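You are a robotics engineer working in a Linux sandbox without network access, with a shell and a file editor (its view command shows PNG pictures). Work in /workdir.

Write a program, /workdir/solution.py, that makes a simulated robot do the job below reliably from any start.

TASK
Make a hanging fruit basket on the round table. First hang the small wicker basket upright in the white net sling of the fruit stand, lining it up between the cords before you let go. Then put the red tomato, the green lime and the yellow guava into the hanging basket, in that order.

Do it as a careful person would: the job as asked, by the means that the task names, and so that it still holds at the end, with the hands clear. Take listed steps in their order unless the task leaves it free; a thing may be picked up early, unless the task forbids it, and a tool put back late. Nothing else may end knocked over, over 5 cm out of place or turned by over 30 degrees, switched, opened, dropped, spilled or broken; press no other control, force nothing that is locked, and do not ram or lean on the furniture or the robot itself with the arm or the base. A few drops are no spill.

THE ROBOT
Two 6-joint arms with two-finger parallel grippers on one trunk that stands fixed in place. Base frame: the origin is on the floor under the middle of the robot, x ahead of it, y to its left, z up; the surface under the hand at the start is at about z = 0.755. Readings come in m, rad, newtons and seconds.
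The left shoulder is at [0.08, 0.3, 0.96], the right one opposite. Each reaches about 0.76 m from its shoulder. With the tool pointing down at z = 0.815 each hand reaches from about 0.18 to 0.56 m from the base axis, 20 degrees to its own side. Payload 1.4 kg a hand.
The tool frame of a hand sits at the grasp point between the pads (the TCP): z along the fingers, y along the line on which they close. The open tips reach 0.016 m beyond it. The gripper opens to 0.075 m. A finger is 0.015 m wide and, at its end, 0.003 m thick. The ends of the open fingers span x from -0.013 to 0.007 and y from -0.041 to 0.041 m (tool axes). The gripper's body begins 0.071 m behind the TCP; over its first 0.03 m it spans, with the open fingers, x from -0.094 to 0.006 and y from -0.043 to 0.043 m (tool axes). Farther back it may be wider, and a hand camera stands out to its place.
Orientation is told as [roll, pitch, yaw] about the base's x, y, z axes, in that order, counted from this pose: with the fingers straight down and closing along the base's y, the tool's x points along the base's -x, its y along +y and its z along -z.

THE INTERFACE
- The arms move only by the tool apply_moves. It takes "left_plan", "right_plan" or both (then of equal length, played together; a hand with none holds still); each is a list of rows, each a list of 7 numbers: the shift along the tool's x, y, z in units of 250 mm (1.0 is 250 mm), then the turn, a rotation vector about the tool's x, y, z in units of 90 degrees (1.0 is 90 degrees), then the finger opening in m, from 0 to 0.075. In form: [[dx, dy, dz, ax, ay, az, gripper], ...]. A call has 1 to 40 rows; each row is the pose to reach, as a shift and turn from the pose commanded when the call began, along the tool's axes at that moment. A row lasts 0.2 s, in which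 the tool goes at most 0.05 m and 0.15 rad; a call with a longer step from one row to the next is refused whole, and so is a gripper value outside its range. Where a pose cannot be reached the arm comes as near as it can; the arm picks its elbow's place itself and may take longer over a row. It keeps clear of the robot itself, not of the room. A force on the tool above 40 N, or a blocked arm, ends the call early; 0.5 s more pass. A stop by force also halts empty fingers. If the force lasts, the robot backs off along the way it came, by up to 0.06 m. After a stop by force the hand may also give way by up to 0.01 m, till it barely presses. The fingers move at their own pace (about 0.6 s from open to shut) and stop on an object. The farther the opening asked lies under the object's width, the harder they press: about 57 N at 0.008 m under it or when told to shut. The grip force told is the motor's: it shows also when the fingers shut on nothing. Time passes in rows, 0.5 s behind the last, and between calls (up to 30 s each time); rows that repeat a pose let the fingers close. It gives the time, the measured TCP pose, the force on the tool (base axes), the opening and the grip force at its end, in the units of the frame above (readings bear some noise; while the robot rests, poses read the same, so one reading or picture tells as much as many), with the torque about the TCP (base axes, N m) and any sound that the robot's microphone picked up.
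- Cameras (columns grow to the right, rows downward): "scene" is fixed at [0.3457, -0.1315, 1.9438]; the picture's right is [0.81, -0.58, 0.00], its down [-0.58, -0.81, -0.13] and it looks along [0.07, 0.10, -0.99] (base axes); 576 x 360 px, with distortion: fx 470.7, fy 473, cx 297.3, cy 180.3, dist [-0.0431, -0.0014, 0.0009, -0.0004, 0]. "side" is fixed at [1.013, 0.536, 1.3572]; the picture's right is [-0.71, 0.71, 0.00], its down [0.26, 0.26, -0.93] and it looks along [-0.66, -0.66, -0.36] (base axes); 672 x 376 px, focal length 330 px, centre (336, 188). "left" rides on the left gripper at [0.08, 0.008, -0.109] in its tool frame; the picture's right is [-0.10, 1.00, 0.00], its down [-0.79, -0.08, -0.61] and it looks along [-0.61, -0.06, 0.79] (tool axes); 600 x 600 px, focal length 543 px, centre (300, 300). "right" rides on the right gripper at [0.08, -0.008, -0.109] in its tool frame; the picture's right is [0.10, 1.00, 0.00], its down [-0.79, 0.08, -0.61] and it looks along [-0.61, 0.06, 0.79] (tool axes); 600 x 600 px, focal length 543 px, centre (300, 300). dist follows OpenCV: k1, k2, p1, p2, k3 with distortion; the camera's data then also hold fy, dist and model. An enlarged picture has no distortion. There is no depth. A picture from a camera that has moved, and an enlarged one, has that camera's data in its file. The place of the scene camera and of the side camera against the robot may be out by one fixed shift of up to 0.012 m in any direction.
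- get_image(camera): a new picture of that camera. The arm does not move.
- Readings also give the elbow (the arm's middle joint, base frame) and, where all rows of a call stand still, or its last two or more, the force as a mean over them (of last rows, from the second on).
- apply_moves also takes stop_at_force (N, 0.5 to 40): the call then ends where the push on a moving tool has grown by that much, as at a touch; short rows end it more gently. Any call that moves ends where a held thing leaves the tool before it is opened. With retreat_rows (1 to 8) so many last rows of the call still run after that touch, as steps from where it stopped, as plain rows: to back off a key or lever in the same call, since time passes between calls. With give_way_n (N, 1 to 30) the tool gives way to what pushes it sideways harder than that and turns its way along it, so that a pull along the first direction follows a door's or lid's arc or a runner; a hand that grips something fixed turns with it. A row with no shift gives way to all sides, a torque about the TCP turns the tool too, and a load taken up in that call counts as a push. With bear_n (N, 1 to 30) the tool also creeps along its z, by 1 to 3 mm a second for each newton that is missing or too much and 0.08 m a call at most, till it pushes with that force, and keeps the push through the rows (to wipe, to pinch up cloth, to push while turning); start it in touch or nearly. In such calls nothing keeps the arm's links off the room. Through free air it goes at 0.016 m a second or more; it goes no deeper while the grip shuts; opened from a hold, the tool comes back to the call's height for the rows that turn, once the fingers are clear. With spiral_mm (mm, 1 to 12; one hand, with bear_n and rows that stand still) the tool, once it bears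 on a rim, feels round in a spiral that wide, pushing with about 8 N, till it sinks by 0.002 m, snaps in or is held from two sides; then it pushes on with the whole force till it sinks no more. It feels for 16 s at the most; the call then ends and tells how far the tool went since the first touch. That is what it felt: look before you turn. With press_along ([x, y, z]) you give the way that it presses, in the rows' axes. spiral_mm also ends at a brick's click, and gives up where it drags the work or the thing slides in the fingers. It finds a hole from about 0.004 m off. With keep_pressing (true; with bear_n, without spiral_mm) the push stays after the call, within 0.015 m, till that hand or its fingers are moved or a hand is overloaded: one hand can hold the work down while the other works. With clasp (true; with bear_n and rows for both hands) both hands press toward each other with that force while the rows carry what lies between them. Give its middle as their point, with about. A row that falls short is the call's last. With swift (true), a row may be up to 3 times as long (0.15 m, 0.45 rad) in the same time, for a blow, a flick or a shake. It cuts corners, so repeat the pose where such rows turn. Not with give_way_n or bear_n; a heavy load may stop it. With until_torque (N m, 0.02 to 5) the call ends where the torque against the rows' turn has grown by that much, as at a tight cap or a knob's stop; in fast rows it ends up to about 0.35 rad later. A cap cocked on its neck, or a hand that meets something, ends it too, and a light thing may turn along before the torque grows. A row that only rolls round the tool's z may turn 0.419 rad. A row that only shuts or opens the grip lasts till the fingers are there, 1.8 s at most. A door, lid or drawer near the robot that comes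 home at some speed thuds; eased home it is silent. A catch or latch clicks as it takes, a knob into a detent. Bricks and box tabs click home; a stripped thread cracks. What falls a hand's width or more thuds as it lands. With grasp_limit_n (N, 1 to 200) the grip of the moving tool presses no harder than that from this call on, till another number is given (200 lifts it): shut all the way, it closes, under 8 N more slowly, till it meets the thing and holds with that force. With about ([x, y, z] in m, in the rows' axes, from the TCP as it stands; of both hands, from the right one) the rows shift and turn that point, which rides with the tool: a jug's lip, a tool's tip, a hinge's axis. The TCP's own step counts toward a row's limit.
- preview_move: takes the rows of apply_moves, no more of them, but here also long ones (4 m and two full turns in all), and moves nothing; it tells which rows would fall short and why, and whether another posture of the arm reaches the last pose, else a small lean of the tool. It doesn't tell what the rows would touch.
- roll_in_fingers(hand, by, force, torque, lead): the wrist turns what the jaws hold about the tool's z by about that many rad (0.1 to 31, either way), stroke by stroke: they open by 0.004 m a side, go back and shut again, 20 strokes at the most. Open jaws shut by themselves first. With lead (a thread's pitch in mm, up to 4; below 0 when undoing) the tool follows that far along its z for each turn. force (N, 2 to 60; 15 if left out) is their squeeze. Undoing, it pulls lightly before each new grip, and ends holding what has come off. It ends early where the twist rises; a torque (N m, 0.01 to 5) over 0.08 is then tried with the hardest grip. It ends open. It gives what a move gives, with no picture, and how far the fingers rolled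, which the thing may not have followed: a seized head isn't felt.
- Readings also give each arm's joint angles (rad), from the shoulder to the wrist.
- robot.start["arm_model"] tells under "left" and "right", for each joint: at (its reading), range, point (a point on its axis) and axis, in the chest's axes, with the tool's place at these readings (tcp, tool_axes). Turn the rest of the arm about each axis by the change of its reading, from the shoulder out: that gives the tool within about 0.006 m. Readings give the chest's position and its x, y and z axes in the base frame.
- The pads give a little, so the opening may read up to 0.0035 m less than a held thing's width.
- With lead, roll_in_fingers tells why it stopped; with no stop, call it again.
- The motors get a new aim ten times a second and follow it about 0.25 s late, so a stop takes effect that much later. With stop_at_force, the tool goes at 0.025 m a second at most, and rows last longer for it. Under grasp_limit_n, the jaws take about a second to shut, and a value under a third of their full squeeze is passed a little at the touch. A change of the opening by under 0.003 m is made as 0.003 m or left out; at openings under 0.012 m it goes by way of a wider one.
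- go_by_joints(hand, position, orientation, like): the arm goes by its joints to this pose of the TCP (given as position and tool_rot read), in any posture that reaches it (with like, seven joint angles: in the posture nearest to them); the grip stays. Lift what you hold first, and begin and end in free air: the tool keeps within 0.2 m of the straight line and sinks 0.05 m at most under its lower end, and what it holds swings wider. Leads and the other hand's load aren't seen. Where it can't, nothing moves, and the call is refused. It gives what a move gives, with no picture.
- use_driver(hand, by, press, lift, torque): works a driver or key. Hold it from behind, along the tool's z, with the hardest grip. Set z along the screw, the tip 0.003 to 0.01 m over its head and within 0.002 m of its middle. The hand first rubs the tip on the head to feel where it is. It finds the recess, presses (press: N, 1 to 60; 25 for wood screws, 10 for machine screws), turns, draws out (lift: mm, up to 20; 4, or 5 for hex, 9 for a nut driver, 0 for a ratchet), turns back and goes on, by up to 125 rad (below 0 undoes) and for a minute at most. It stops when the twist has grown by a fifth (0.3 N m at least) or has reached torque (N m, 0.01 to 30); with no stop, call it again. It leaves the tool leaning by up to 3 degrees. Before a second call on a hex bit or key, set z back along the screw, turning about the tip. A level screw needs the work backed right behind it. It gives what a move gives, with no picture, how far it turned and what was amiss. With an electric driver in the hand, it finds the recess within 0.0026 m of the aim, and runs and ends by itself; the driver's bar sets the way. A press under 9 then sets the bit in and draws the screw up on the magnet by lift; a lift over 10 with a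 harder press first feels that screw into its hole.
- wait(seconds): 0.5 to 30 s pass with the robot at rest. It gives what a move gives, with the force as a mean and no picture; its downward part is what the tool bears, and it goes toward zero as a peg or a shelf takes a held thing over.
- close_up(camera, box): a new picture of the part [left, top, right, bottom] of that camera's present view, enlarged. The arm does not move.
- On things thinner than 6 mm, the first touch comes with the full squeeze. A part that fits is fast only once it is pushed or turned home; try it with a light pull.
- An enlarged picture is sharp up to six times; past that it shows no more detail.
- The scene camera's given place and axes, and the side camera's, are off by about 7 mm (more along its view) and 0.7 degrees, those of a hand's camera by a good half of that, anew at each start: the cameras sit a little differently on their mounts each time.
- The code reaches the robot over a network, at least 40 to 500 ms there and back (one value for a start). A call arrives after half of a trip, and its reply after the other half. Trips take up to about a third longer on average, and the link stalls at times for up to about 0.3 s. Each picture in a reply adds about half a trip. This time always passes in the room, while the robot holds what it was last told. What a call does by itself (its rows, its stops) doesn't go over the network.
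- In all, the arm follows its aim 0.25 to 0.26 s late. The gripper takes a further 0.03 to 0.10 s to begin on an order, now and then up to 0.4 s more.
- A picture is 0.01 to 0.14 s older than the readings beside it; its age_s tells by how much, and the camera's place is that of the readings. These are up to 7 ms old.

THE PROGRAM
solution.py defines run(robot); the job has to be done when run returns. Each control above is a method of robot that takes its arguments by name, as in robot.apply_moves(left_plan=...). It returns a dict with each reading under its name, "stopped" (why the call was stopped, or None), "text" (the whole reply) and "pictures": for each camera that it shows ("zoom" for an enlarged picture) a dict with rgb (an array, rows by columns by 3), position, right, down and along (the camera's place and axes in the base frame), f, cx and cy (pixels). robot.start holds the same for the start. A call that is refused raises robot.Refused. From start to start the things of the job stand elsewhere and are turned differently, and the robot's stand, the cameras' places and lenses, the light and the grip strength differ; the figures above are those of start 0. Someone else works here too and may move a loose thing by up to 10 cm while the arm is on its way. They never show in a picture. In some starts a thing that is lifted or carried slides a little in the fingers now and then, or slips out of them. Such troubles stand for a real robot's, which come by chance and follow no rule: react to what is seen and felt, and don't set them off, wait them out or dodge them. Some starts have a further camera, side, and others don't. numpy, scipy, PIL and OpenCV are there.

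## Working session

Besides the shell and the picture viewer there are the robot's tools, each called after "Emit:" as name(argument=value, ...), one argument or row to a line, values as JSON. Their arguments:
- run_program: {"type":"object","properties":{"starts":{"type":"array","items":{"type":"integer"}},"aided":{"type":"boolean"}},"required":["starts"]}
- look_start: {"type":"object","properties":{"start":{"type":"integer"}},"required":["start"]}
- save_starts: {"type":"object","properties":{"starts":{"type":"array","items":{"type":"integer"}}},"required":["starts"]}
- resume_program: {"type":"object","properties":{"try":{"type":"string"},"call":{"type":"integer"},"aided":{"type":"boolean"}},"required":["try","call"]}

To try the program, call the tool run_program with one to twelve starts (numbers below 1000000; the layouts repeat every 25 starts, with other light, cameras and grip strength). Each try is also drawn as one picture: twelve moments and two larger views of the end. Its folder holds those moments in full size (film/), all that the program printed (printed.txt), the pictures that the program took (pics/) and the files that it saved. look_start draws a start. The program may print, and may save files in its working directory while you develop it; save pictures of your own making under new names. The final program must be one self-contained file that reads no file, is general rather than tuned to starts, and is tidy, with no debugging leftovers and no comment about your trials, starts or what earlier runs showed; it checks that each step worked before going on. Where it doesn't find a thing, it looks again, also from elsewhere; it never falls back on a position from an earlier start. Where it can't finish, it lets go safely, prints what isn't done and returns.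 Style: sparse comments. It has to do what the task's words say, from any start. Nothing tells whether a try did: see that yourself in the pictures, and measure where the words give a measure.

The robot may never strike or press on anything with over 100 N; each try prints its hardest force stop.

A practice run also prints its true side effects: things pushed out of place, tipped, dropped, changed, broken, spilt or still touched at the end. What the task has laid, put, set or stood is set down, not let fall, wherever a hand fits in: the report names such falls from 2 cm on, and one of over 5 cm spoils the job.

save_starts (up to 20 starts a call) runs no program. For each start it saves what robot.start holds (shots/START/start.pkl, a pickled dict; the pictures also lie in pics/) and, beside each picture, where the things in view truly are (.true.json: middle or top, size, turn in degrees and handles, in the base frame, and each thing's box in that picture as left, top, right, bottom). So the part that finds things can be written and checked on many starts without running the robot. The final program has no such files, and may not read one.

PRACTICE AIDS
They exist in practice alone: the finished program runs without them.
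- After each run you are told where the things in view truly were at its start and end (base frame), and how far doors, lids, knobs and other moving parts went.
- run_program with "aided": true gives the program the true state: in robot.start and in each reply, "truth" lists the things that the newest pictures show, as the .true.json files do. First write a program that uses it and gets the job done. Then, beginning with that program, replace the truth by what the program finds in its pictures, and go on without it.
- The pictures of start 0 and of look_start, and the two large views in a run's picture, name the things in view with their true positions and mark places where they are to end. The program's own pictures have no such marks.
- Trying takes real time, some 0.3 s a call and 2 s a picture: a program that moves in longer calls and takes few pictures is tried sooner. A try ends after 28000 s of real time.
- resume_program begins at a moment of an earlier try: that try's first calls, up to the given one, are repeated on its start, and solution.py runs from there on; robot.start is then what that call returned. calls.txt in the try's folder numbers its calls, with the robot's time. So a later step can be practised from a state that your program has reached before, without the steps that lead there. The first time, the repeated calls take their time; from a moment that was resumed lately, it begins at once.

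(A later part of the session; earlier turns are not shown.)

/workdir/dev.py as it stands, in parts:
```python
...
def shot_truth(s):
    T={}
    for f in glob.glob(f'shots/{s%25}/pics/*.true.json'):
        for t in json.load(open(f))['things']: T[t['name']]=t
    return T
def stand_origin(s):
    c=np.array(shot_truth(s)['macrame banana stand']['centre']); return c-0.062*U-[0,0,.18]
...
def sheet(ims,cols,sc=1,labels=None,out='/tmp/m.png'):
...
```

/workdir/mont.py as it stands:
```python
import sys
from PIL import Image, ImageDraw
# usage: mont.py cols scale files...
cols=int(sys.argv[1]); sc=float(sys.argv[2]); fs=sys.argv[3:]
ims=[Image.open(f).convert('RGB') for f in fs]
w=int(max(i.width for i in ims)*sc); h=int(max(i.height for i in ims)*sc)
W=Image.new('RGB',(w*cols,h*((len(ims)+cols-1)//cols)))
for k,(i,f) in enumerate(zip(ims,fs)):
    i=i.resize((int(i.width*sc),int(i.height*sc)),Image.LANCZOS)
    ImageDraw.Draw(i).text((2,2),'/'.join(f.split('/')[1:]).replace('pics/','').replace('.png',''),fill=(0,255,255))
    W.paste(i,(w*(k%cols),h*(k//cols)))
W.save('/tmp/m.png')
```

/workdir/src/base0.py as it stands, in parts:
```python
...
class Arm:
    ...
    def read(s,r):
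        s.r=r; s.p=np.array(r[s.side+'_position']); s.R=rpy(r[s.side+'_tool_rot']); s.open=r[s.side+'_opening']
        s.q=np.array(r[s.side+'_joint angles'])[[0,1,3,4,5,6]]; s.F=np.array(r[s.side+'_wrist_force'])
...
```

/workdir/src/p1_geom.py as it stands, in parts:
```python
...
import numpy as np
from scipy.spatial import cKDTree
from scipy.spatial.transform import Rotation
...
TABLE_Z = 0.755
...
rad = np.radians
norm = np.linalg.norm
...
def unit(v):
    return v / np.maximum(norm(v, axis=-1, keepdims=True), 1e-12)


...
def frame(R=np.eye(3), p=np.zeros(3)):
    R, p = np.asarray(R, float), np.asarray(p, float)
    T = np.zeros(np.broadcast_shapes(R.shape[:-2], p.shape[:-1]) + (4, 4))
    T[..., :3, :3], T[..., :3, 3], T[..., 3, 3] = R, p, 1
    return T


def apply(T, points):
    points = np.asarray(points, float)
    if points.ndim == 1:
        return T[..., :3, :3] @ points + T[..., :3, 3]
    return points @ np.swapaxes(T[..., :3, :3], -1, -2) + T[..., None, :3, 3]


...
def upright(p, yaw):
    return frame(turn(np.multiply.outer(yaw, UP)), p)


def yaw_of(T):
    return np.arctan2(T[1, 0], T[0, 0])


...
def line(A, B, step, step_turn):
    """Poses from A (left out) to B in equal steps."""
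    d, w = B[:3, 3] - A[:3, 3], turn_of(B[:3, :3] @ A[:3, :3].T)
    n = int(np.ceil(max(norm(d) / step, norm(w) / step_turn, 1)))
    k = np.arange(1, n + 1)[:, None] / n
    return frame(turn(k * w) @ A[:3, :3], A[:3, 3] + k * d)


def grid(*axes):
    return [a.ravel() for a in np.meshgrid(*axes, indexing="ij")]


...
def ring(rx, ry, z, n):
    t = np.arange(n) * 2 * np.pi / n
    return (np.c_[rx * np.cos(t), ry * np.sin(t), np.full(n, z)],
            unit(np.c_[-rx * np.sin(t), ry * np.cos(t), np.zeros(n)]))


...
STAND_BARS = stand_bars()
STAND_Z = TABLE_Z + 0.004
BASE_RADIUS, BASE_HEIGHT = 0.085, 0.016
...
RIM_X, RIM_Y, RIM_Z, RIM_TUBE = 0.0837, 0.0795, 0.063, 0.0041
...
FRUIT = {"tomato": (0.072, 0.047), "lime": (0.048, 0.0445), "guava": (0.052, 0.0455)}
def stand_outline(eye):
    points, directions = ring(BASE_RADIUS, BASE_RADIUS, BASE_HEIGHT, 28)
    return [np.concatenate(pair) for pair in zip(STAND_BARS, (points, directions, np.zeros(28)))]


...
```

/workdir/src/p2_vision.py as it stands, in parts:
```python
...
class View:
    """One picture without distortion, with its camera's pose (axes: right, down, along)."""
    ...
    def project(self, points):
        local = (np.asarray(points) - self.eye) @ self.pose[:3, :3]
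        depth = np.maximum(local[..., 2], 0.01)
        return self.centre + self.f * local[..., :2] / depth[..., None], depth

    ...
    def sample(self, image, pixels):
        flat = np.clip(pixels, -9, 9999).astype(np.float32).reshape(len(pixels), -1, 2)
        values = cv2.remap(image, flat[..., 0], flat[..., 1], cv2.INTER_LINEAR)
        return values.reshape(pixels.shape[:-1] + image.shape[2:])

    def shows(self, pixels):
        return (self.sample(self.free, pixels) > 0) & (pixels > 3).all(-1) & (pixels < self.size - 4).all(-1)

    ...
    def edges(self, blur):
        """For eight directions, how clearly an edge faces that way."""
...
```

View /tmp/m.png

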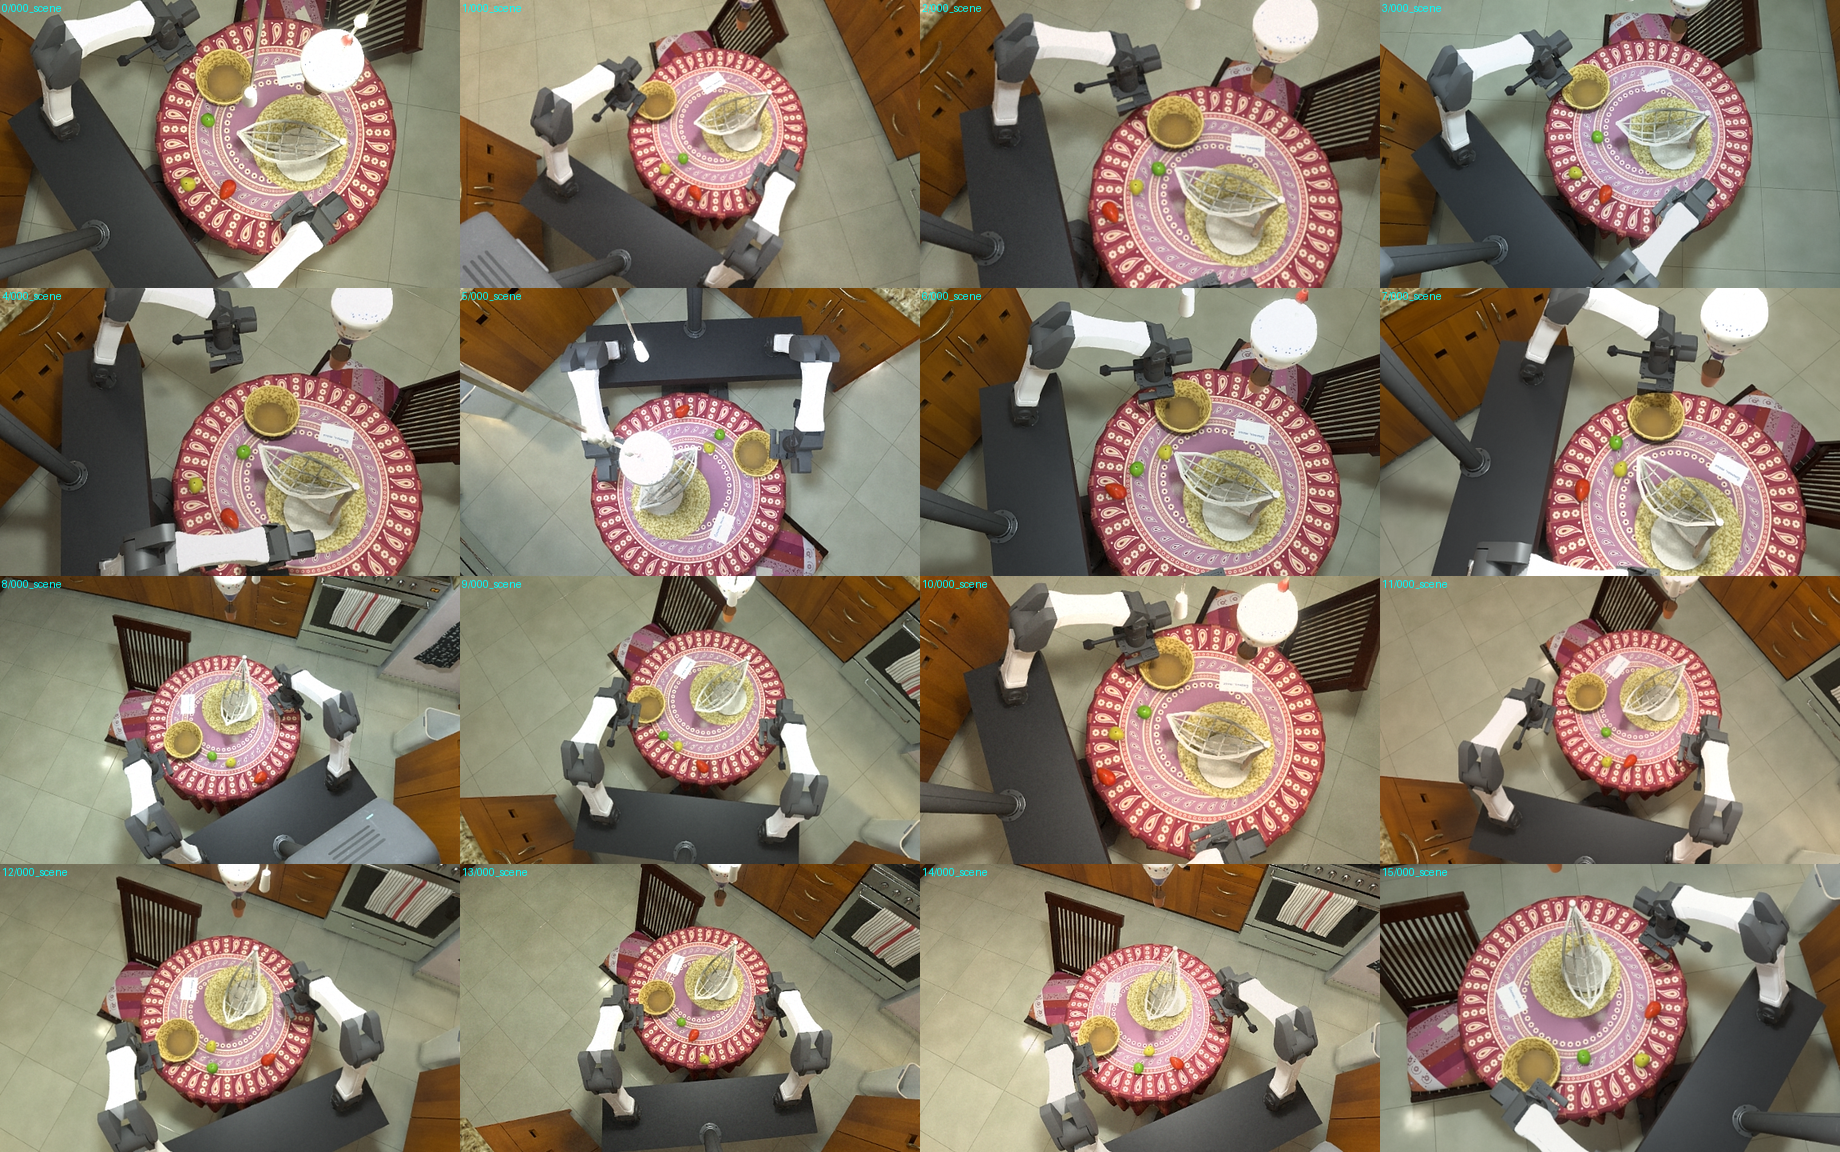

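```bash
cd /workdir; P=runs/006_start0/pics; python mont.py 4 0.7 $P/004_left.png $P/006_left.png $P/011_left.png $P/018_left.png $P/017_right.png $P/025_right.png $P/033_right.png $P/035_zoom.png; cat runs/006_start0/calls.txt | head -40
```

```text
1 2.2 s apply_moves
2 5.1 s apply_moves
3 5.3 s get_image
4 7.1 s apply_moves
5 7.3 s get_image
6 7.7 s get_image
7 10.4 s apply_moves
8 10.7 s get_image
9 12.2 s apply_moves
10 12.4 s get_image
11 12.8 s get_image
12 13.1 s close_up
13 17.2 s apply_moves
14 18.3 s apply_moves
15 18.5 s get_image
16 19.0 s get_image
17 19.3 s get_image
18 19.6 s close_up
19 20.6 s apply_moves
20 21.5 s apply_moves
21 22.4 s apply_moves
22 23.5 s apply_moves
23 23.8 s get_image
24 24.1 s get_image
25 24.5 s get_image
26 24.8 s close_up
27 26.8 s apply_moves
28 28.5 s apply_moves
29 30.6 s apply_moves
30 30.8 s get_image
31 31.1 s get_image
32 31.4 s close_up
```

View /tmp/m.png

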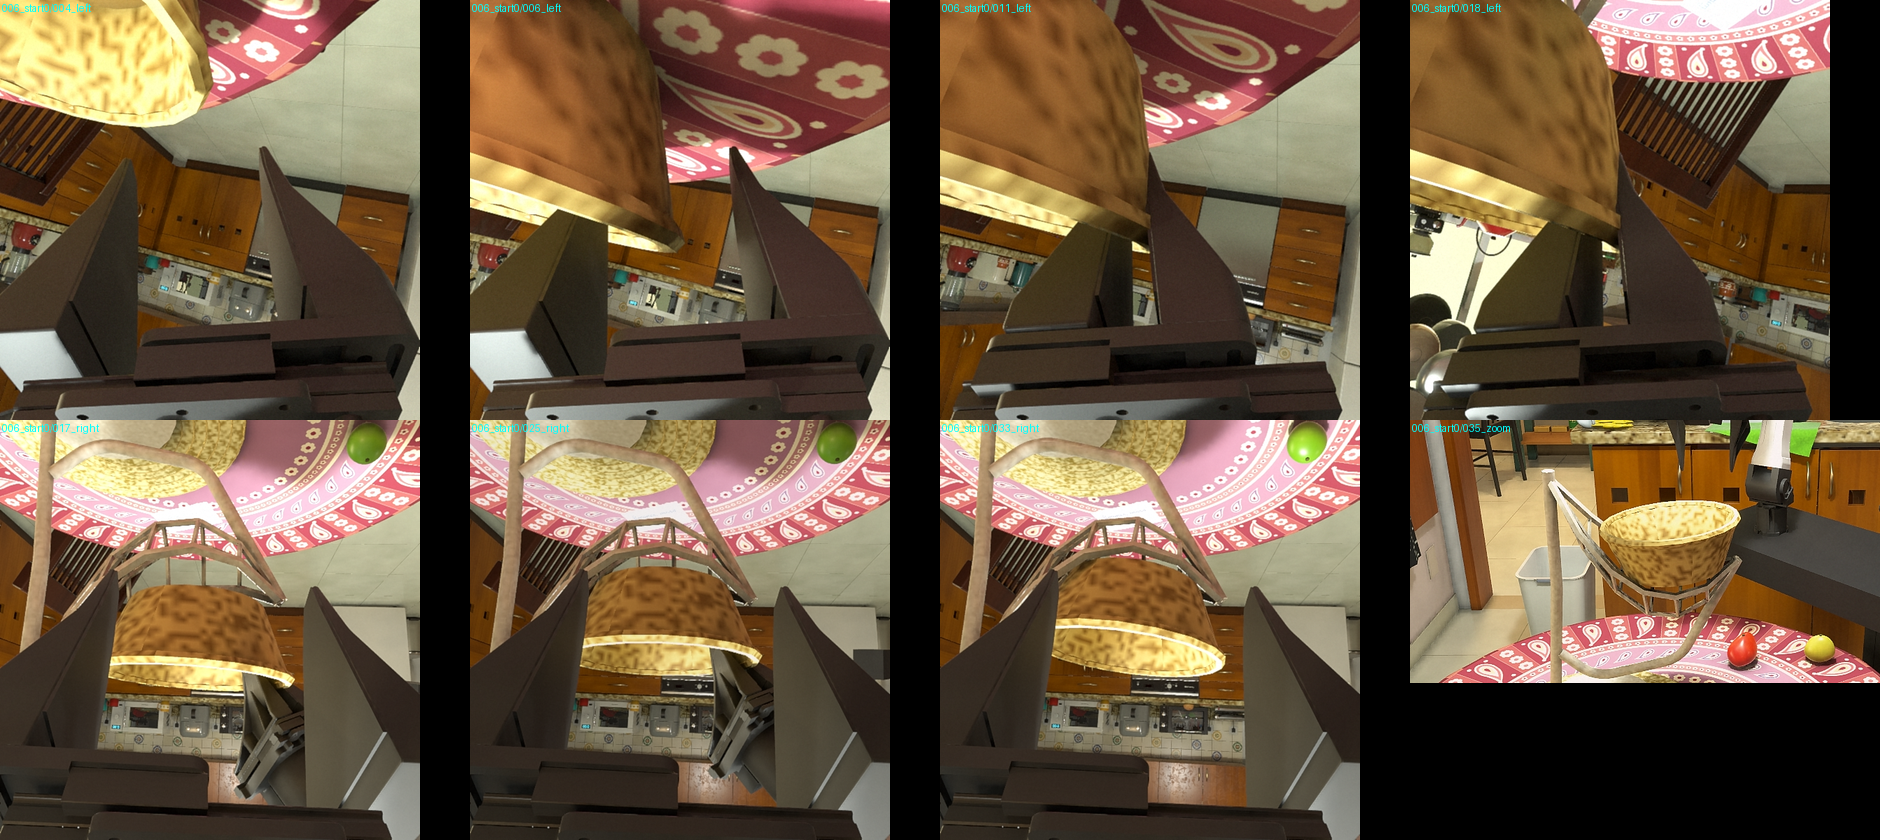

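```bash
cd /workdir; cat > /tmp/c1.py <<'E'
exec(open('dev.py').read())
ims=[];labs=[]
rows={}
for s in range(40):
    st=pickle.load(open(f'shots/{s}/start.pkl','rb'))
    for cam in ('scene',):
        v=View(st['pictures'][cam])
        th=json.load(open(glob.glob(f'shots/{s}/pics/*{cam}.true.json')[0]))['things']
        for t in th:
            if t['name'] in('plum tomato','lime','guava','bread basket','straw mat'):
                b=t['box']; c=np.array([(b[0]+b[2])/2,(b[1]+b[3])/2]); r=min(b[2]-b[0],b[3]-b[1])*.25
                if t['name']=='straw mat':
                    pts=v.project(np.array(t['centre'])+ring(.14,.14,0,30)[0])[0]
                else: pts=c+r*np.array(grid(np.linspace(-1,1,5),np.linspace(-1,1,5))).T
                col=np.median(v.sample(v.rgb,pts),0)
                rows.setdefault(t['name'],[]).append(col)
                if s<20 and t['name'] in('plum tomato','lime','guava'):
                    ims.append(cv2.resize(cv2.getRectSubPix(st['pictures'][cam]['rgb'],(40,40),tuple(c)),None,fx=3,fy=3,interpolation=cv2.INTER_CUBIC)); labs.append(s)
for k,c in rows.items():
    c=np.array(c); hsv=cv2.cvtColor((c/255).astype(np.float32)[None],cv2.COLOR_RGB2HSV)[0]; hsv[:,0]=(hsv[:,0]+180)%360-180
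    print(k,len(c)); print(np.percentile(hsv,[0,10,50,90,100],axis=0).T.round(2))
sheet(ims,12,1,labs)
E
python /tmp/c1.py
```

```text
bread basket 40
[[35.89 38.2  40.65 43.77 45.63]
 [ 0.46  0.5   0.54  0.59  0.61]
 [ 0.54  0.59  0.64  0.73  0.86]]
plum tomato 40
[[ 9.34 10.63 11.37 12.16 13.15]
 [ 0.76  0.77  0.8   0.83  0.86]
 [ 0.71  0.76  0.82  0.91  0.98]]
lime 40
[[79.85 81.07 84.86 88.47 91.36]
 [ 0.66  0.68  0.71  0.74  0.76]
 [ 0.64  0.67  0.71  0.8   0.88]]
guava 40
[[50.63 53.21 56.82 60.39 63.01]
 [ 0.6   0.61  0.66  0.7   0.72]
 [ 0.7   0.73  0.8   0.92  0.98]]
straw mat 40
[[38.45 45.21 50.65 57.38 62.98]
 [ 0.22  0.27  0.33  0.37  0.41]
 [ 0.7   0.75  0.81  0.91  0.98]]
```

View /tmp/m.png

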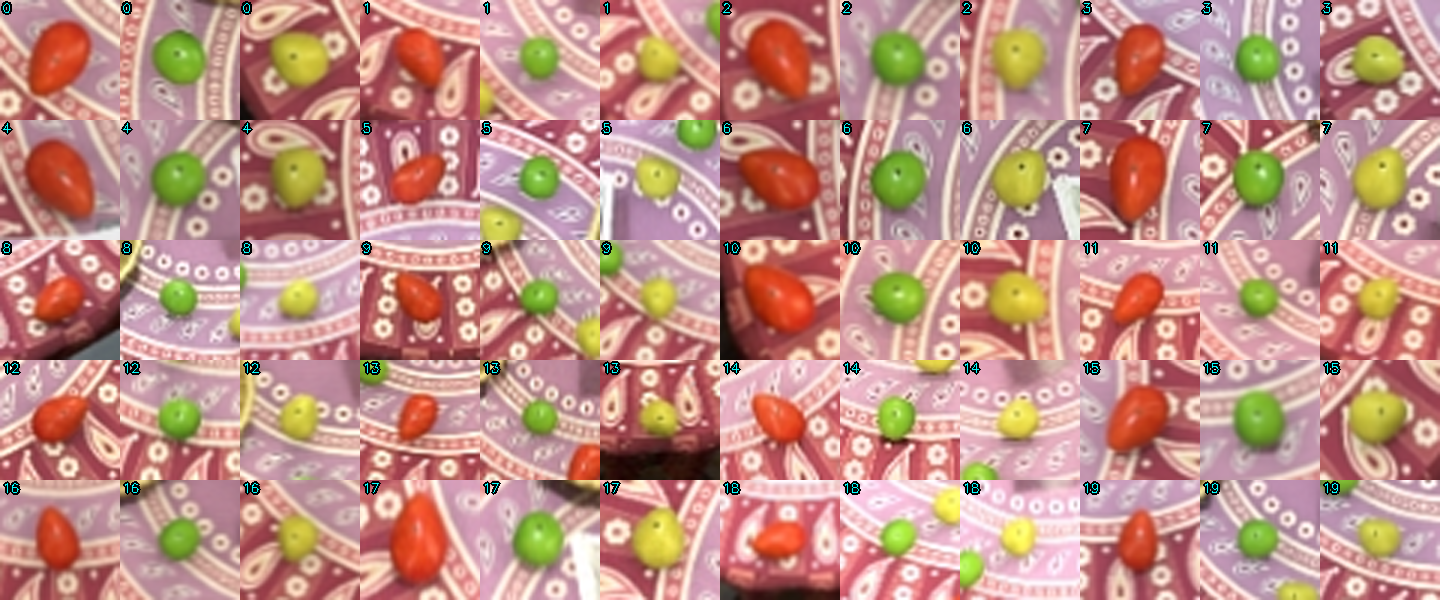

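```bash
cd /workdir; cat > src/p3_find.py <<'E'


# ---------------------------------------------------------------- finding things

# Lowest and highest hue in degrees, and lowest saturation.
COLOURS = {"tomato": (3, 21, 0.62), "lime": (69, 115, 0.42), "guava": (47, 68, 0.48), "basket": (24, 52, 0.4)}


def colour_map(view, name):
    hue, saturation, value = cv2.split(cv2.cvtColor(view.rgb / 255, cv2.COLOR_RGB2HSV))
    low, high, vivid = COLOURS[name]
    within = np.minimum(np.minimum(hue - low, high - hue) / 4, (saturation - vivid) / 0.1)
    return np.clip(within + 0.5, 0, 1) * (value > 0.1) * view.free


def pale_map(view):
    _, saturation, value = cv2.split(cv2.cvtColor(view.rgb / 255, cv2.COLOR_RGB2HSV))
    return np.clip((0.33 - saturation) / 0.15, 0, 1) * (value > 0.25) * view.free


def best_apart(poses, score, count, apart):
    """The best poses, none of which lies close to a better one."""
    poses, chosen = poses[np.argsort(-score)[:2000]], []
    while len(poses) and len(chosen) < count:
        chosen.append(poses[0])
        poses = poses[np.abs(poses - poses[0]).max((1, 2)) > apart]
    return chosen


def mean_over(view, image, poses, points):
    return np.concatenate([view.sample(image, view.project(apply(chunk, points))[0]).mean(1)
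                           for chunk in np.array_split(poses, len(poses) // 8000 + 1)])


def stand_guesses(view):
    """Places on the table where pale cords stand out over a pale round base."""
    x, y, yaw = grid(np.arange(0.35, 0.8, 0.01), np.arange(-0.36, 0.3, 0.01), rad(np.arange(0, 360, 7.5)))
    poses = upright(np.c_[x, y, np.full(len(x), STAND_Z)], yaw)
    pixel = view.f / norm(view.eye - [0.55, 0, 1.0])
    bright = view.rgb.min(2) * pale_map(view)
    kernel = cv2.getStructuringElement(cv2.MORPH_ELLIPSE, (int(0.009 * pixel) * 2 + 3,) * 2)
    cords = np.clip(cv2.morphologyEx(bright, cv2.MORPH_TOPHAT, kernel) / 60, 0, 1)
    base = np.vstack([ring(r, r, BASE_HEIGHT, n)[0] for r, n in ((0.035, 5), (0.07, 12))])
    score = mean_over(view, pale_map(view), poses, base) - mean_over(view, pale_map(view), poses, ring(0.12, 0.12, 0, 12)[0])
    poses, score = poses[score > 0.5 * score.max()], score[score > 0.5 * score.max()]
    if not len(poses):
        return []
    score = 0.5 * score + mean_over(view, cv2.GaussianBlur(cords, (0, 0), 0.003 * pixel), poses, STAND_BARS[0][:50])
    return best_apart(poses, score, 4, 0.15)


def basket_guesses(view):
    x, y = grid(np.arange(0.2, 0.8, 0.005), np.arange(-0.35, 0.48, 0.005))
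    poses = upright(np.c_[x, y, np.full(len(x), TABLE_Z)], 0 * x)
    wicker = colour_map(view, "basket")
    inside = np.vstack([ring(r, r, RIM_Z, n)[0] for r, n in ((0.025, 6), (0.05, 12), (0.074, 24))])
    score = mean_over(view, wicker, poses, inside) - mean_over(view, wicker, poses, ring(0.1, 0.1, RIM_Z, 24)[0])
    return best_apart(poses[score > 0.25], score[score > 0.25], 3, 0.04)


def fruit_edge(view, name, places):
    """Rays along the edge of the fruit-coloured patch that best suits one of the places."""
    colour = colour_map(view, name)
    length, width = FRUIT[name]
    across = [ring(r, r, 0, 16)[0] @ view.pose[:3, :3].T for r in (0.15 * width, 0.38 * width, 0.68 * length)]
    poses = frame(p=places)
    score = mean_over(view, colour, poses, np.vstack(across[:2])) - mean_over(view, colour, poses, across[2])
    if score.max() < 0.3:
        return None, None
    place = places[score.argmax()]
    middle, depth = view.project(place)
    radius = width / 2 * view.f / depth
    mask = (colour > 0.5).astype(np.uint8)
    mask &= cv2.circle(np.zeros_like(mask), np.round(middle).astype(int).tolist(), int(radius * 1.5 * length / width), 1, -1)
    for operation, share in ((cv2.MORPH_CLOSE, 0.04), (cv2.MORPH_OPEN, 0.2)):
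        mask = cv2.morphologyEx(mask, operation, cv2.getStructuringElement(cv2.MORPH_ELLIPSE, (int(share * radius) * 2 + 1,) * 2))
    contours = cv2.findContours(mask, cv2.RETR_EXTERNAL, cv2.CHAIN_APPROX_NONE)[0]
    if not contours:
        return None, None
    edge = max(contours, key=cv2.contourArea)[:, 0].astype(float)
    edge = edge[np.linspace(0, len(edge) - 1, 60).astype(int)]
    outward = unit(edge - edge.mean(0))
    return place, view.ray(edge + 0.5 * outward)[view.shows(edge + 3 * outward)]


def find_fruit(view, name, places, sure=(0.05, 0.05, 0.006)):
    """Pose of the fruit (x along its length) near one of the places, and the share of its edge that fits."""
    place, rays = fruit_edge(view, name, places)
    if place is None or len(rays) < 12:
        return None, 0.0
    length, width = FRUIT[name]
    slack = 0.001 + 0.5 * norm(place - view.eye) / view.f

    def misses(state):
        axis = np.array([np.cos(state[3]), np.sin(state[3]), 0])
        squeeze = np.eye(3) - (1 - width / length) * np.outer(axis, axis)
        return (norm(np.cross(unit(rays @ squeeze), squeeze @ (state[:3] - view.eye)), axis=1) - width / 2) / slack

    def errors(state):
        miss = misses(state)
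        return np.r_[0.7 * np.sign(miss) * np.sqrt(np.log1p(miss ** 2)), (state[:3] - place) / sure]

    best = min((least_squares(errors, [*place, yaw], x_scale=[0.01, 0.01, 0.01, 1], diff_step=1e-5, max_nfev=40)
                for yaw in (0.5, 1.5, 2.5)), key=lambda result: result.cost)
    return upright(best.x[:3], best.x[3]), (np.abs(misses(best.x)) < 1.5).sum() / 60


def table_places(name):
    x, y = grid(np.arange(0.15, 0.85, 0.005), np.arange(-0.42, 0.45, 0.005))
    return np.c_[x, y, np.full(len(x), TABLE_Z + FRUIT[name][1] / 2)]
E
sed -i 's/^from scipy.spatial import cKDTree/from scipy.optimize import least_squares\nfrom scipy.spatial import cKDTree/' src/p1_geom.py
cat > /tmp/t1.py <<'E'
exec(open('dev.py').read())
cam=sys.argv[1]
NM={'tomato':'plum tomato','lime':'lime','guava':'guava'}
for s in range(40):
    st=pickle.load(open(f'shots/{s}/start.pkl','rb'))
    if cam not in st['pictures']: continue
    v=View(st['pictures'][cam]); T=shot_truth(s); out=f'{s:2d}'
    t0=time.time()
    g=stand_guesses(v); o=stand_origin(s)
    out+=' stand '+' '.join('(%d %d)'%(norm(p[:2,3]-o[:2])*1e3,np.degrees(yaw_of(p))) for p in g[:2])+' %.1fs'%(time.time()-t0)
    g=basket_guesses(v); o=np.array(T['bread basket']['centre'])
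    out+=' | basket '+' '.join('%d'%(norm(p[:2,3]-o[:2])*1e3) for p in g)
    for n in NM:
        p,q=find_fruit(v,n,table_places(n))
        if p is None: out+=f' | {n} none'; continue
        out+=' | %s %d q%.2f'%(n[0],norm(p[:2,3]-T[NM[n]]['centre'][:2])*1e3,q)
        if n=='tomato': out+=' yaw %d'%((np.degrees(yaw_of(p))-T[NM[n]]['yaw']+90)%180-90)
    print(out,'%.1fs'%(time.time()-t0))
E
python /tmp/t1.py scene
```

```text
 0 stand (14 135) (240 -82) 0.3s | basket 21 35 55 | t 11 q0.77 yaw 17 | l 15 q1.00 | g 14 q0.60 0.6s
 1 stand (7 135) (10 -135) 0.2s | basket 7 42 35 | t 13 q0.87 yaw 10 | l 13 q0.78 | g 19 q0.63 0.5s
 2 stand (15 135) (28 150) 0.2s | basket 7 48 37 | t 12 q0.93 yaw -2 | l 8 q1.00 | g 11 q0.68 0.5s
 3 stand (3 135) (26 22) 0.2s | basket 5 48 37 | t 7 q0.77 yaw 23 | l 6 q1.00 | g 5 q0.77 0.5s
 4 stand (2 135) (2 45) 0.2s | basket 6 44 38 | t 5 q0.77 yaw -14 | l 1 q1.00 | g 5 q0.67 0.5s
 5 stand (230 -90) (251 -75) 0.3s | basket 9 53 49 | t 6 q0.75 yaw 19 | l 5 q0.92 | g 2 q0.72 0.6s
 6 stand (15 135) (15 45) 0.2s | basket 5 48 42 | t 8 q1.00 yaw 7 | l 4 q1.00 | g 4 q0.87 0.5s
 7 stand (9 135) (13 119) 0.2s | basket 5 36 44 | t 7 q0.93 yaw 3 | l 6 q0.98 | g 6 q0.80 0.5s
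 8 stand (13 135) (26 -112) 0.2s | basket 10 50 35 | t 16 q0.98 yaw 7 | l 15 q0.90 | g 19 q0.73 0.5s
 9 stand (3 135) (8 -149) 0.2s | basket 10 42 50 | t 10 q0.98 yaw 0 | l 4 q1.00 | g 7 q0.73 0.5s
10 stand (13 135) (252 -45) 0.2s | basket 20 36 34 | t 18 q1.00 yaw 3 | l 22 q0.87 | g 24 q0.62 0.5s
11 stand (12 135) (3 -142) 0.2s | basket 6 34 46 | t 8 q0.88 yaw 4 | l 12 q0.75 | g 9 q0.60 0.5s
12 stand (13 135) (18 -67) 0.2s | basket 9 31 49 | t 6 q0.87 yaw -3 | l 9 q0.93 | g 12 q0.85 0.5s
13 stand (13 135) (17 -149) 0.2s | basket 14 34 46 | t 18 q0.80 yaw 22 | l 14 q0.93 | g 16 q0.63 0.6s
14 stand (19 0) (24 -22) 0.2s | basket 17 57 44 | t 16 q0.83 yaw -2 | l 20 q0.80 | g 13 q0.70 0.6s
15 stand (13 -30) (3 59) 0.2s | basket 19 48 65 | t 19 q0.92 yaw 7 | l 12 q1.00 | g 12 q0.73 0.5s
16 stand (3 135) (13 -157) 0.2s | basket 11 51 29 | t 10 q0.78 yaw -10 | l 6 q1.00 | g 11 q0.67 0.6s
17 stand (7 135) (29 150) 0.2s | basket 15 39 59 | t 17 q0.88 yaw 6 | l 20 q1.00 | g 25 q0.73 0.5s
18 stand (57 29) (57 0) 0.3s | basket 9 49 31 | t 10 q0.90 yaw -4 | l 12 q0.82 | g 13 q0.67 0.6s
19 stand (3 135) (265 7) 0.2s | basket 3 43 37 | t 5 q0.78 yaw 22 | l 4 q1.00 | g 9 q0.62 0.6s
20 stand (39 -30) (39 -67) 0.2s | basket 22 60 52 | t 22 q0.97 yaw -1 | l 17 q0.90 | g 26 q0.58 0.6s
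21 stand (7 135) (193 -7) 0.2s | basket 18 58 34 | t 12 q0.77 yaw 15 | l 16 q0.88 | g 10 q0.73 0.5s
22 stand (33 135) (32 0) 0.2s | basket 20 60 40 | t 20 q0.93 yaw 1 | l 26 q0.63 | g 21 q0.67 0.5s
23 stand (7 135) (240 -90) 0.2s | basket 14 290 45 | t 12 q1.00 yaw 2 | l 11 q0.83 | g 6 q0.68 0.5s
24 stand (7 142) (8 -172) 0.2s | basket 6 44 46 | t 12 q0.90 yaw 7 | l 9 q1.00 | g 10 q0.72 0.5s
25 stand (260 22) (249 7) 0.2s | basket 4 42 35 | t 9 q0.63 yaw -21 | l 4 q1.00 | g 8 q0.63 0.5s
26 stand (3 135) (3 15) 0.2s | basket 1 40 50 | t 8 q1.00 yaw 3 | l 3 q1.00 | g 2 q0.75 0.5s
27 stand (18 -157) (7 29) 0.2s | basket 9 44 52 | t 1 q0.87 yaw 15 | l 3 q1.00 | g 2 q0.72 0.5s
28 stand (7 135) (16 -75) 0.2s | basket 8 38 44 | t 10 q1.00 yaw 10 | l 12 q1.00 | g 13 q0.67 0.5s
29 stand (21 142) (8 -67) 0.2s | basket 22 26 58 | t 15 q0.75 yaw 25 | l 16 q1.00 | g 16 q0.75 0.5s
30 stand (7 135) (7 -45) 0.2s | basket 4 42 42 | t 3 q0.78 yaw -13 | l 5 q0.95 | g 10 q0.63 0.5s
31 stand (17 135) (39 150) 0.2s | basket 16 33 30 | t 18 q0.85 yaw -2 | l 21 q1.00 | g 18 q0.72 0.5s
32 stand (13 135) (3 -67) 0.2s | basket 16 56 60 | t 11 q0.93 yaw 3 | l 12 q0.93 | g 17 q0.70 0.5s
33 stand (26 142) (35 -127) 0.2s | basket 10 50 33 | t 12 q0.97 yaw -1 | l 15 q0.95 | g 17 q0.73 0.5s
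34 stand (36 135) (40 -7) 0.2s | basket 19 57 50 | t 21 q0.78 yaw 15 | l 20 q0.98 | g 19 q0.73 0.5s
35 stand (10 135) (13 -112) 0.2s | basket 8 44 52 | t 11 q1.00 yaw 6 | l 8 q0.87 | g 2 q0.58 0.5s
36 stand (12 135) (17 -59) 0.2s | basket 13 51 30 | t 6 q0.80 yaw 14 | l 12 q1.00 | g 7 q0.73 0.5s
37 stand (23 142) (23 22) 0.2s | basket 9 43 41 | t 5 q0.77 yaw -9 | l 7 q1.00 | g 8 q0.65 0.5s
38 stand (18 135) (28 -37) 0.2s | basket 19 59 22 | t 16 q0.77 yaw -8 | l 16 q1.00 | g 12 q0.72 0.5s
39 stand (18 142) (26 -22) 0.2s | basket 7 47 42 | t 5 q0.77 yaw 19 | l 6 q0.92 | g 9 q0.77 0.5s
```

```bash
cd /workdir; python - <<'E'
s=open('src/p3_find.py').read()
a=s.index('def stand_guesses'); b=s.index('def basket_guesses')
s=s[:a]+'''def stand_guesses(view):
    """Places on the table where pale cords and poles stand over a pale round base."""
    x, y = grid(np.arange(0.35, 0.8, 0.006), np.arange(-0.36, 0.3, 0.006))
    places, pale = frame(p=np.c_[x, y, np.full(len(x), STAND_Z)]), pale_map(view)
    base = np.vstack([ring(r, r, BASE_HEIGHT, n)[0] for r, n in ((0.035, 5), (0.07, 12))])
    score = mean_over(view, pale, places, base) - mean_over(view, pale, places, ring(0.12, 0.12, 0, 12)[0])
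    places = places[np.argsort(-score)[:700]]
    poses = (places[:, None] @ upright(np.zeros(3), rad(np.arange(0, 360, 4)))).reshape(-1, 4, 4)
    pixel = view.f / norm(view.eye - apply(places[0], SEAT))
    points, directions, radii = (part[::2] for part in stand_outline(view.eye))
    maps, score = view.edges(0.002 * pixel), []
    for chunk in np.array_split(poses, 20):
        pixels = view.project(apply(chunk, points))[0]
        across = unit(view.project(apply(chunk, points + 1e-3 * directions))[0] - pixels)[..., ::-1] * [-1, 1]
        facing = np.round(np.arctan2(across[..., 1], across[..., 0]) * 8 / np.pi).astype(int) % 8
        sides = [np.clip(pixels + sign * pixel * radii[:, None] * across + 0.5, 0, view.size - 1).astype(int) for sign in (1, -1)]
        edge = sum(maps[facing, at[..., 1], at[..., 0]] for at in sides)
        score.append(edge.mean(1) + PW * view.sample(pale, pixels).mean(1))
    return best_apart(poses, np.concatenate(score), 4, 0.1)


'''+s[b:]
s=s.replace('''        return (norm(np.cross(unit(rays @ squeeze), squeeze @ (state[:3] - view.eye)), axis=1) - width / 2) / slack
''','''        ways, middle = unit(rays @ squeeze), squeeze @ (state[:3] - view.eye)
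        nearest = ways * (ways @ middle)[:, None] - middle
        along = unit(nearest) @ axis
        return (norm(nearest, axis=1) - width / 2 * (1 + state[4] * along * (1 - along ** 2))) / slack
''').replace("(state[:3] - place) / sure]","(state[:3] - place) / sure, state[4] / (length / width - 0.9)]").replace("[*place, yaw], x_scale=[0.01, 0.01, 0.01, 1], diff_step=1e-5,","[*place, yaw, 0], x_scale=[0.01, 0.01, 0.01, 1, 1],")
open('src/p3_find.py','w').write(s)
E
sed -i "s/^cam=sys.argv\[1\]/cam=sys.argv[1]; PW=float(sys.argv[2])/" /tmp/t1.py; python /tmp/t1.py scene 0.2 | cut -c1-140
```

```text
 0 stand (15 136) (13 144) 1.2s | basket 21 35 55 | t 11 q0.77 yaw 17 | l 15 q1.00 | g 13 q0.65 1.4s
 1 stand (10 136) (10 128) 1.1s | basket 7 42 35 | t 12 q0.87 yaw 9 | l 13 q0.78 | g 19 q0.60 1.4s
 2 stand (11 136) (15 144) 1.1s | basket 7 48 37 | t 12 q0.93 yaw -2 | l 7 q1.00 | g 11 q0.68 1.4s
 3 stand (2 136) (7 128) 1.1s | basket 5 48 37 | t 7 q0.77 yaw 23 | l 6 q1.00 | g 6 q0.75 1.3s
 4 stand (1 136) (19 128) 1.1s | basket 6 44 38 | t 5 q0.77 yaw -14 | l 1 q1.00 | g 4 q0.65 1.3s
 5 stand (6 136) (5 128) 1.1s | basket 9 53 49 | t 8 q0.68 yaw -2 | l 4 q0.95 | g 2 q0.72 1.4s
 6 stand (5 136) (13 144) 1.1s | basket 5 48 42 | t 8 q1.00 yaw 5 | l 4 q1.00 | g 4 q0.83 1.4s
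 7 stand (3 136) (11 144) 1.1s | basket 5 36 44 | t 7 q1.00 yaw 3 | l 5 q0.98 | g 6 q0.80 1.4s
 8 stand (21 136) (18 128) 1.0s | basket 10 50 35 | t 16 q0.98 yaw 7 | l 15 q0.90 | g 19 q0.73 1.3s
 9 stand (11 132) (11 140) 1.1s | basket 10 42 50 | t 8 q1.00 yaw -2 | l 4 q1.00 | g 7 q0.73 1.4s
10 stand (16 136) (22 128) 1.1s | basket 20 36 34 | t 19 q1.00 yaw 3 | l 23 q0.85 | g 23 q0.62 1.5s
11 stand (10 136) (11 128) 1.0s | basket 6 34 46 | t 7 q0.95 yaw 3 | l 12 q0.77 | g 9 q0.60 1.3s
12 stand (15 136) (2 128) 1.0s | basket 9 31 49 | t 7 q0.87 yaw -1 | l 9 q0.93 | g 12 q0.82 1.3s
13 stand (17 136) (24 128) 1.0s | basket 14 34 46 | t 18 q0.78 yaw 22 | l 13 q0.97 | g 16 q0.72 1.3s
14 stand (22 136) (28 144) 1.1s | basket 17 57 44 | t 17 q0.83 yaw -2 | l 20 q0.80 | g 13 q0.70 1.4s
15 stand (17 136) (29 128) 1.1s | basket 19 48 65 | t 19 q0.92 yaw 5 | l 12 q1.00 | g 12 q0.73 1.4s
16 stand (2 136) (14 128) 1.0s | basket 11 51 29 | t 10 q0.78 yaw -10 | l 6 q1.00 | g 11 q0.67 1.3s
17 stand (8 132) (9 140) 1.0s | basket 15 39 59 | t 17 q0.90 yaw 6 | l 20 q1.00 | g 24 q0.75 1.3s
18 stand (6 132) (12 140) 1.0s | basket 9 49 31 | t 9 q0.90 yaw -5 | l 12 q0.82 | g 12 q0.67 1.3s
19 stand (12 132) (3 140) 1.0s | basket 3 43 37 | t 6 q0.78 yaw 23 | l 4 q0.85 | g 9 q0.65 1.3s
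20 stand (11 136) (31 128) 1.0s | basket 22 60 52 | t 22 q0.97 yaw -1 | l 17 q0.90 | g 26 q0.62 1.3s
21 stand (12 136) (23 128) 1.0s | basket 18 58 34 | t 13 q0.80 yaw 16 | l 16 q0.88 | g 10 q0.73 1.3s
22 stand (22 136) (10 128) 1.0s | basket 20 60 40 | t 20 q0.95 yaw 1 | l 26 q0.70 | g 23 q0.60 1.3s
23 stand (8 136) (7 128) 1.0s | basket 14 290 45 | t 10 q1.00 yaw 1 | l 11 q0.83 | g 6 q0.68 1.3s
24 stand (11 136) (20 128) 1.0s | basket 6 44 46 | t 12 q0.90 yaw 7 | l 9 q1.00 | g 10 q0.72 1.3s
25 stand (5 136) (14 128) 1.1s | basket 4 42 35 | t 7 q0.68 yaw -13 | l 4 q1.00 | g 8 q0.63 1.3s
26 stand (9 132) (6 140) 1.1s | basket 1 40 50 | t 8 q1.00 yaw 3 | l 3 q1.00 | g 2 q0.75 1.3s
27 stand (6 136) (6 144) 1.1s | basket 9 44 52 | t 2 q0.87 yaw 13 | l 3 q1.00 | g 2 q0.72 1.3s
28 stand (12 136) (15 128) 1.1s | basket 8 38 44 | t 10 q1.00 yaw 11 | l 12 q1.00 | g 13 q0.63 1.4s
29 stand (18 132) (20 140) 1.1s | basket 22 26 58 | t 8 q0.68 yaw -5 | l 16 q1.00 | g 16 q0.75 1.4s
30 stand (6 136) (14 128) 1.1s | basket 4 42 42 | t 4 q0.80 yaw -13 | l 5 q0.92 | g 10 q0.63 1.4s
31 stand (16 136) (14 128) 1.1s | basket 16 33 30 | t 17 q0.93 yaw 0 | l 21 q1.00 | g 18 q0.72 1.4s
32 stand (17 132) (19 140) 1.1s | basket 16 56 60 | t 12 q0.87 yaw 5 | l 12 q0.93 | g 17 q0.70 1.4s
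33 stand (16 136) (6 128) 1.0s | basket 10 50 33 | t 11 q0.97 yaw -1 | l 15 q0.95 | g 17 q0.73 1.4s
34 stand (28 136) (28 144) 1.1s | basket 19 57 50 | t 21 q0.78 yaw 14 | l 20 q0.98 | g 19 q0.73 1.4s
35 stand (10 136) (13 128) 1.1s | basket 8 44 52 | t 11 q1.00 yaw 7 | l 7 q0.87 | g 3 q0.58 1.4s
36 stand (16 136) (2 128) 1.1s | basket 13 51 30 | t 8 q0.80 yaw -4 | l 13 q1.00 | g 11 q0.75 1.4s
37 stand (9 136) (5 128) 1.2s | basket 9 43 41 | t 5 q0.77 yaw -9 | l 7 q1.00 | g 6 q0.70 1.4s
38 stand (16 136) (28 128) 1.2s | basket 19 59 22 | t 15 q0.77 yaw -8 | l 16 q1.00 | g 11 q0.72 1.4s
39 stand (10 136) (7 128) 1.2s | basket 7 47 42 | t 6 q0.77 yaw 19 | l 6 q0.92 | g 9 q0.70 1.5s
```

```bash
cd /workdir; sed -i 's/ + PW \* view.sample/ + 0.2 * view.sample/' src/p3_find.py; cat >> dev.py <<'E'
NM={'tomato':'plum tomato','lime':'lime','guava':'guava'}
def fruit_overlay(v,n,places,size=160,**kw):
    place,rays=fruit_edge(v,n,places)
    if place is None: return np.zeros((size,size,3),np.uint8),None,0
    p,q=find_fruit(v,n,places,**kw)
    c,d=v.project(place); r=.05*v.f/d; k=size/(2*r)
    M=np.array([[k,0,size/2-k*c[0]],[0,k,size/2-k*c[1]]])
    im=cv2.warpAffine(np.clip(v.rgb,0,255).astype(np.uint8),M,(size,size),flags=cv2.INTER_CUBIC)
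    P=lambda x: tuple(np.round(M@np.r_[v.project(x)[0],1]).astype(int).tolist())
    for ray in rays: cv2.circle(im,P(v.eye+ray),1,(0,255,255),-1)
    if p is not None:
        cv2.line(im,P(apply(p,[-FRUIT[n][0]/2,0,0])),P(apply(p,[FRUIT[n][0]/2,0,0])),(0,0,255),1); cv2.circle(im,P(p[:3,3]),int(FRUIT[n][1]/2*v.f/v.project(p[:3,3])[1]*k),(0,0,255),1)
    return im,p,q
E
cat > /tmp/t2.py <<'E'
exec(open('dev.py').read())
ims=[];labs=[]
for n in ('tomato','guava'):
  for s in (0,3,4,13,19,21,25,39):
    st=pickle.load(open(f'shots/{s}/start.pkl','rb')); v=View(st['pictures']['scene'])
    im,p,q=fruit_overlay(v,n,table_places(n),200); ims.append(im); labs.append(f'{s} {q:.2f}')
sheet(ims,8,1,labs)
E
python /tmp/t2.py
```

```text
(no output)
```

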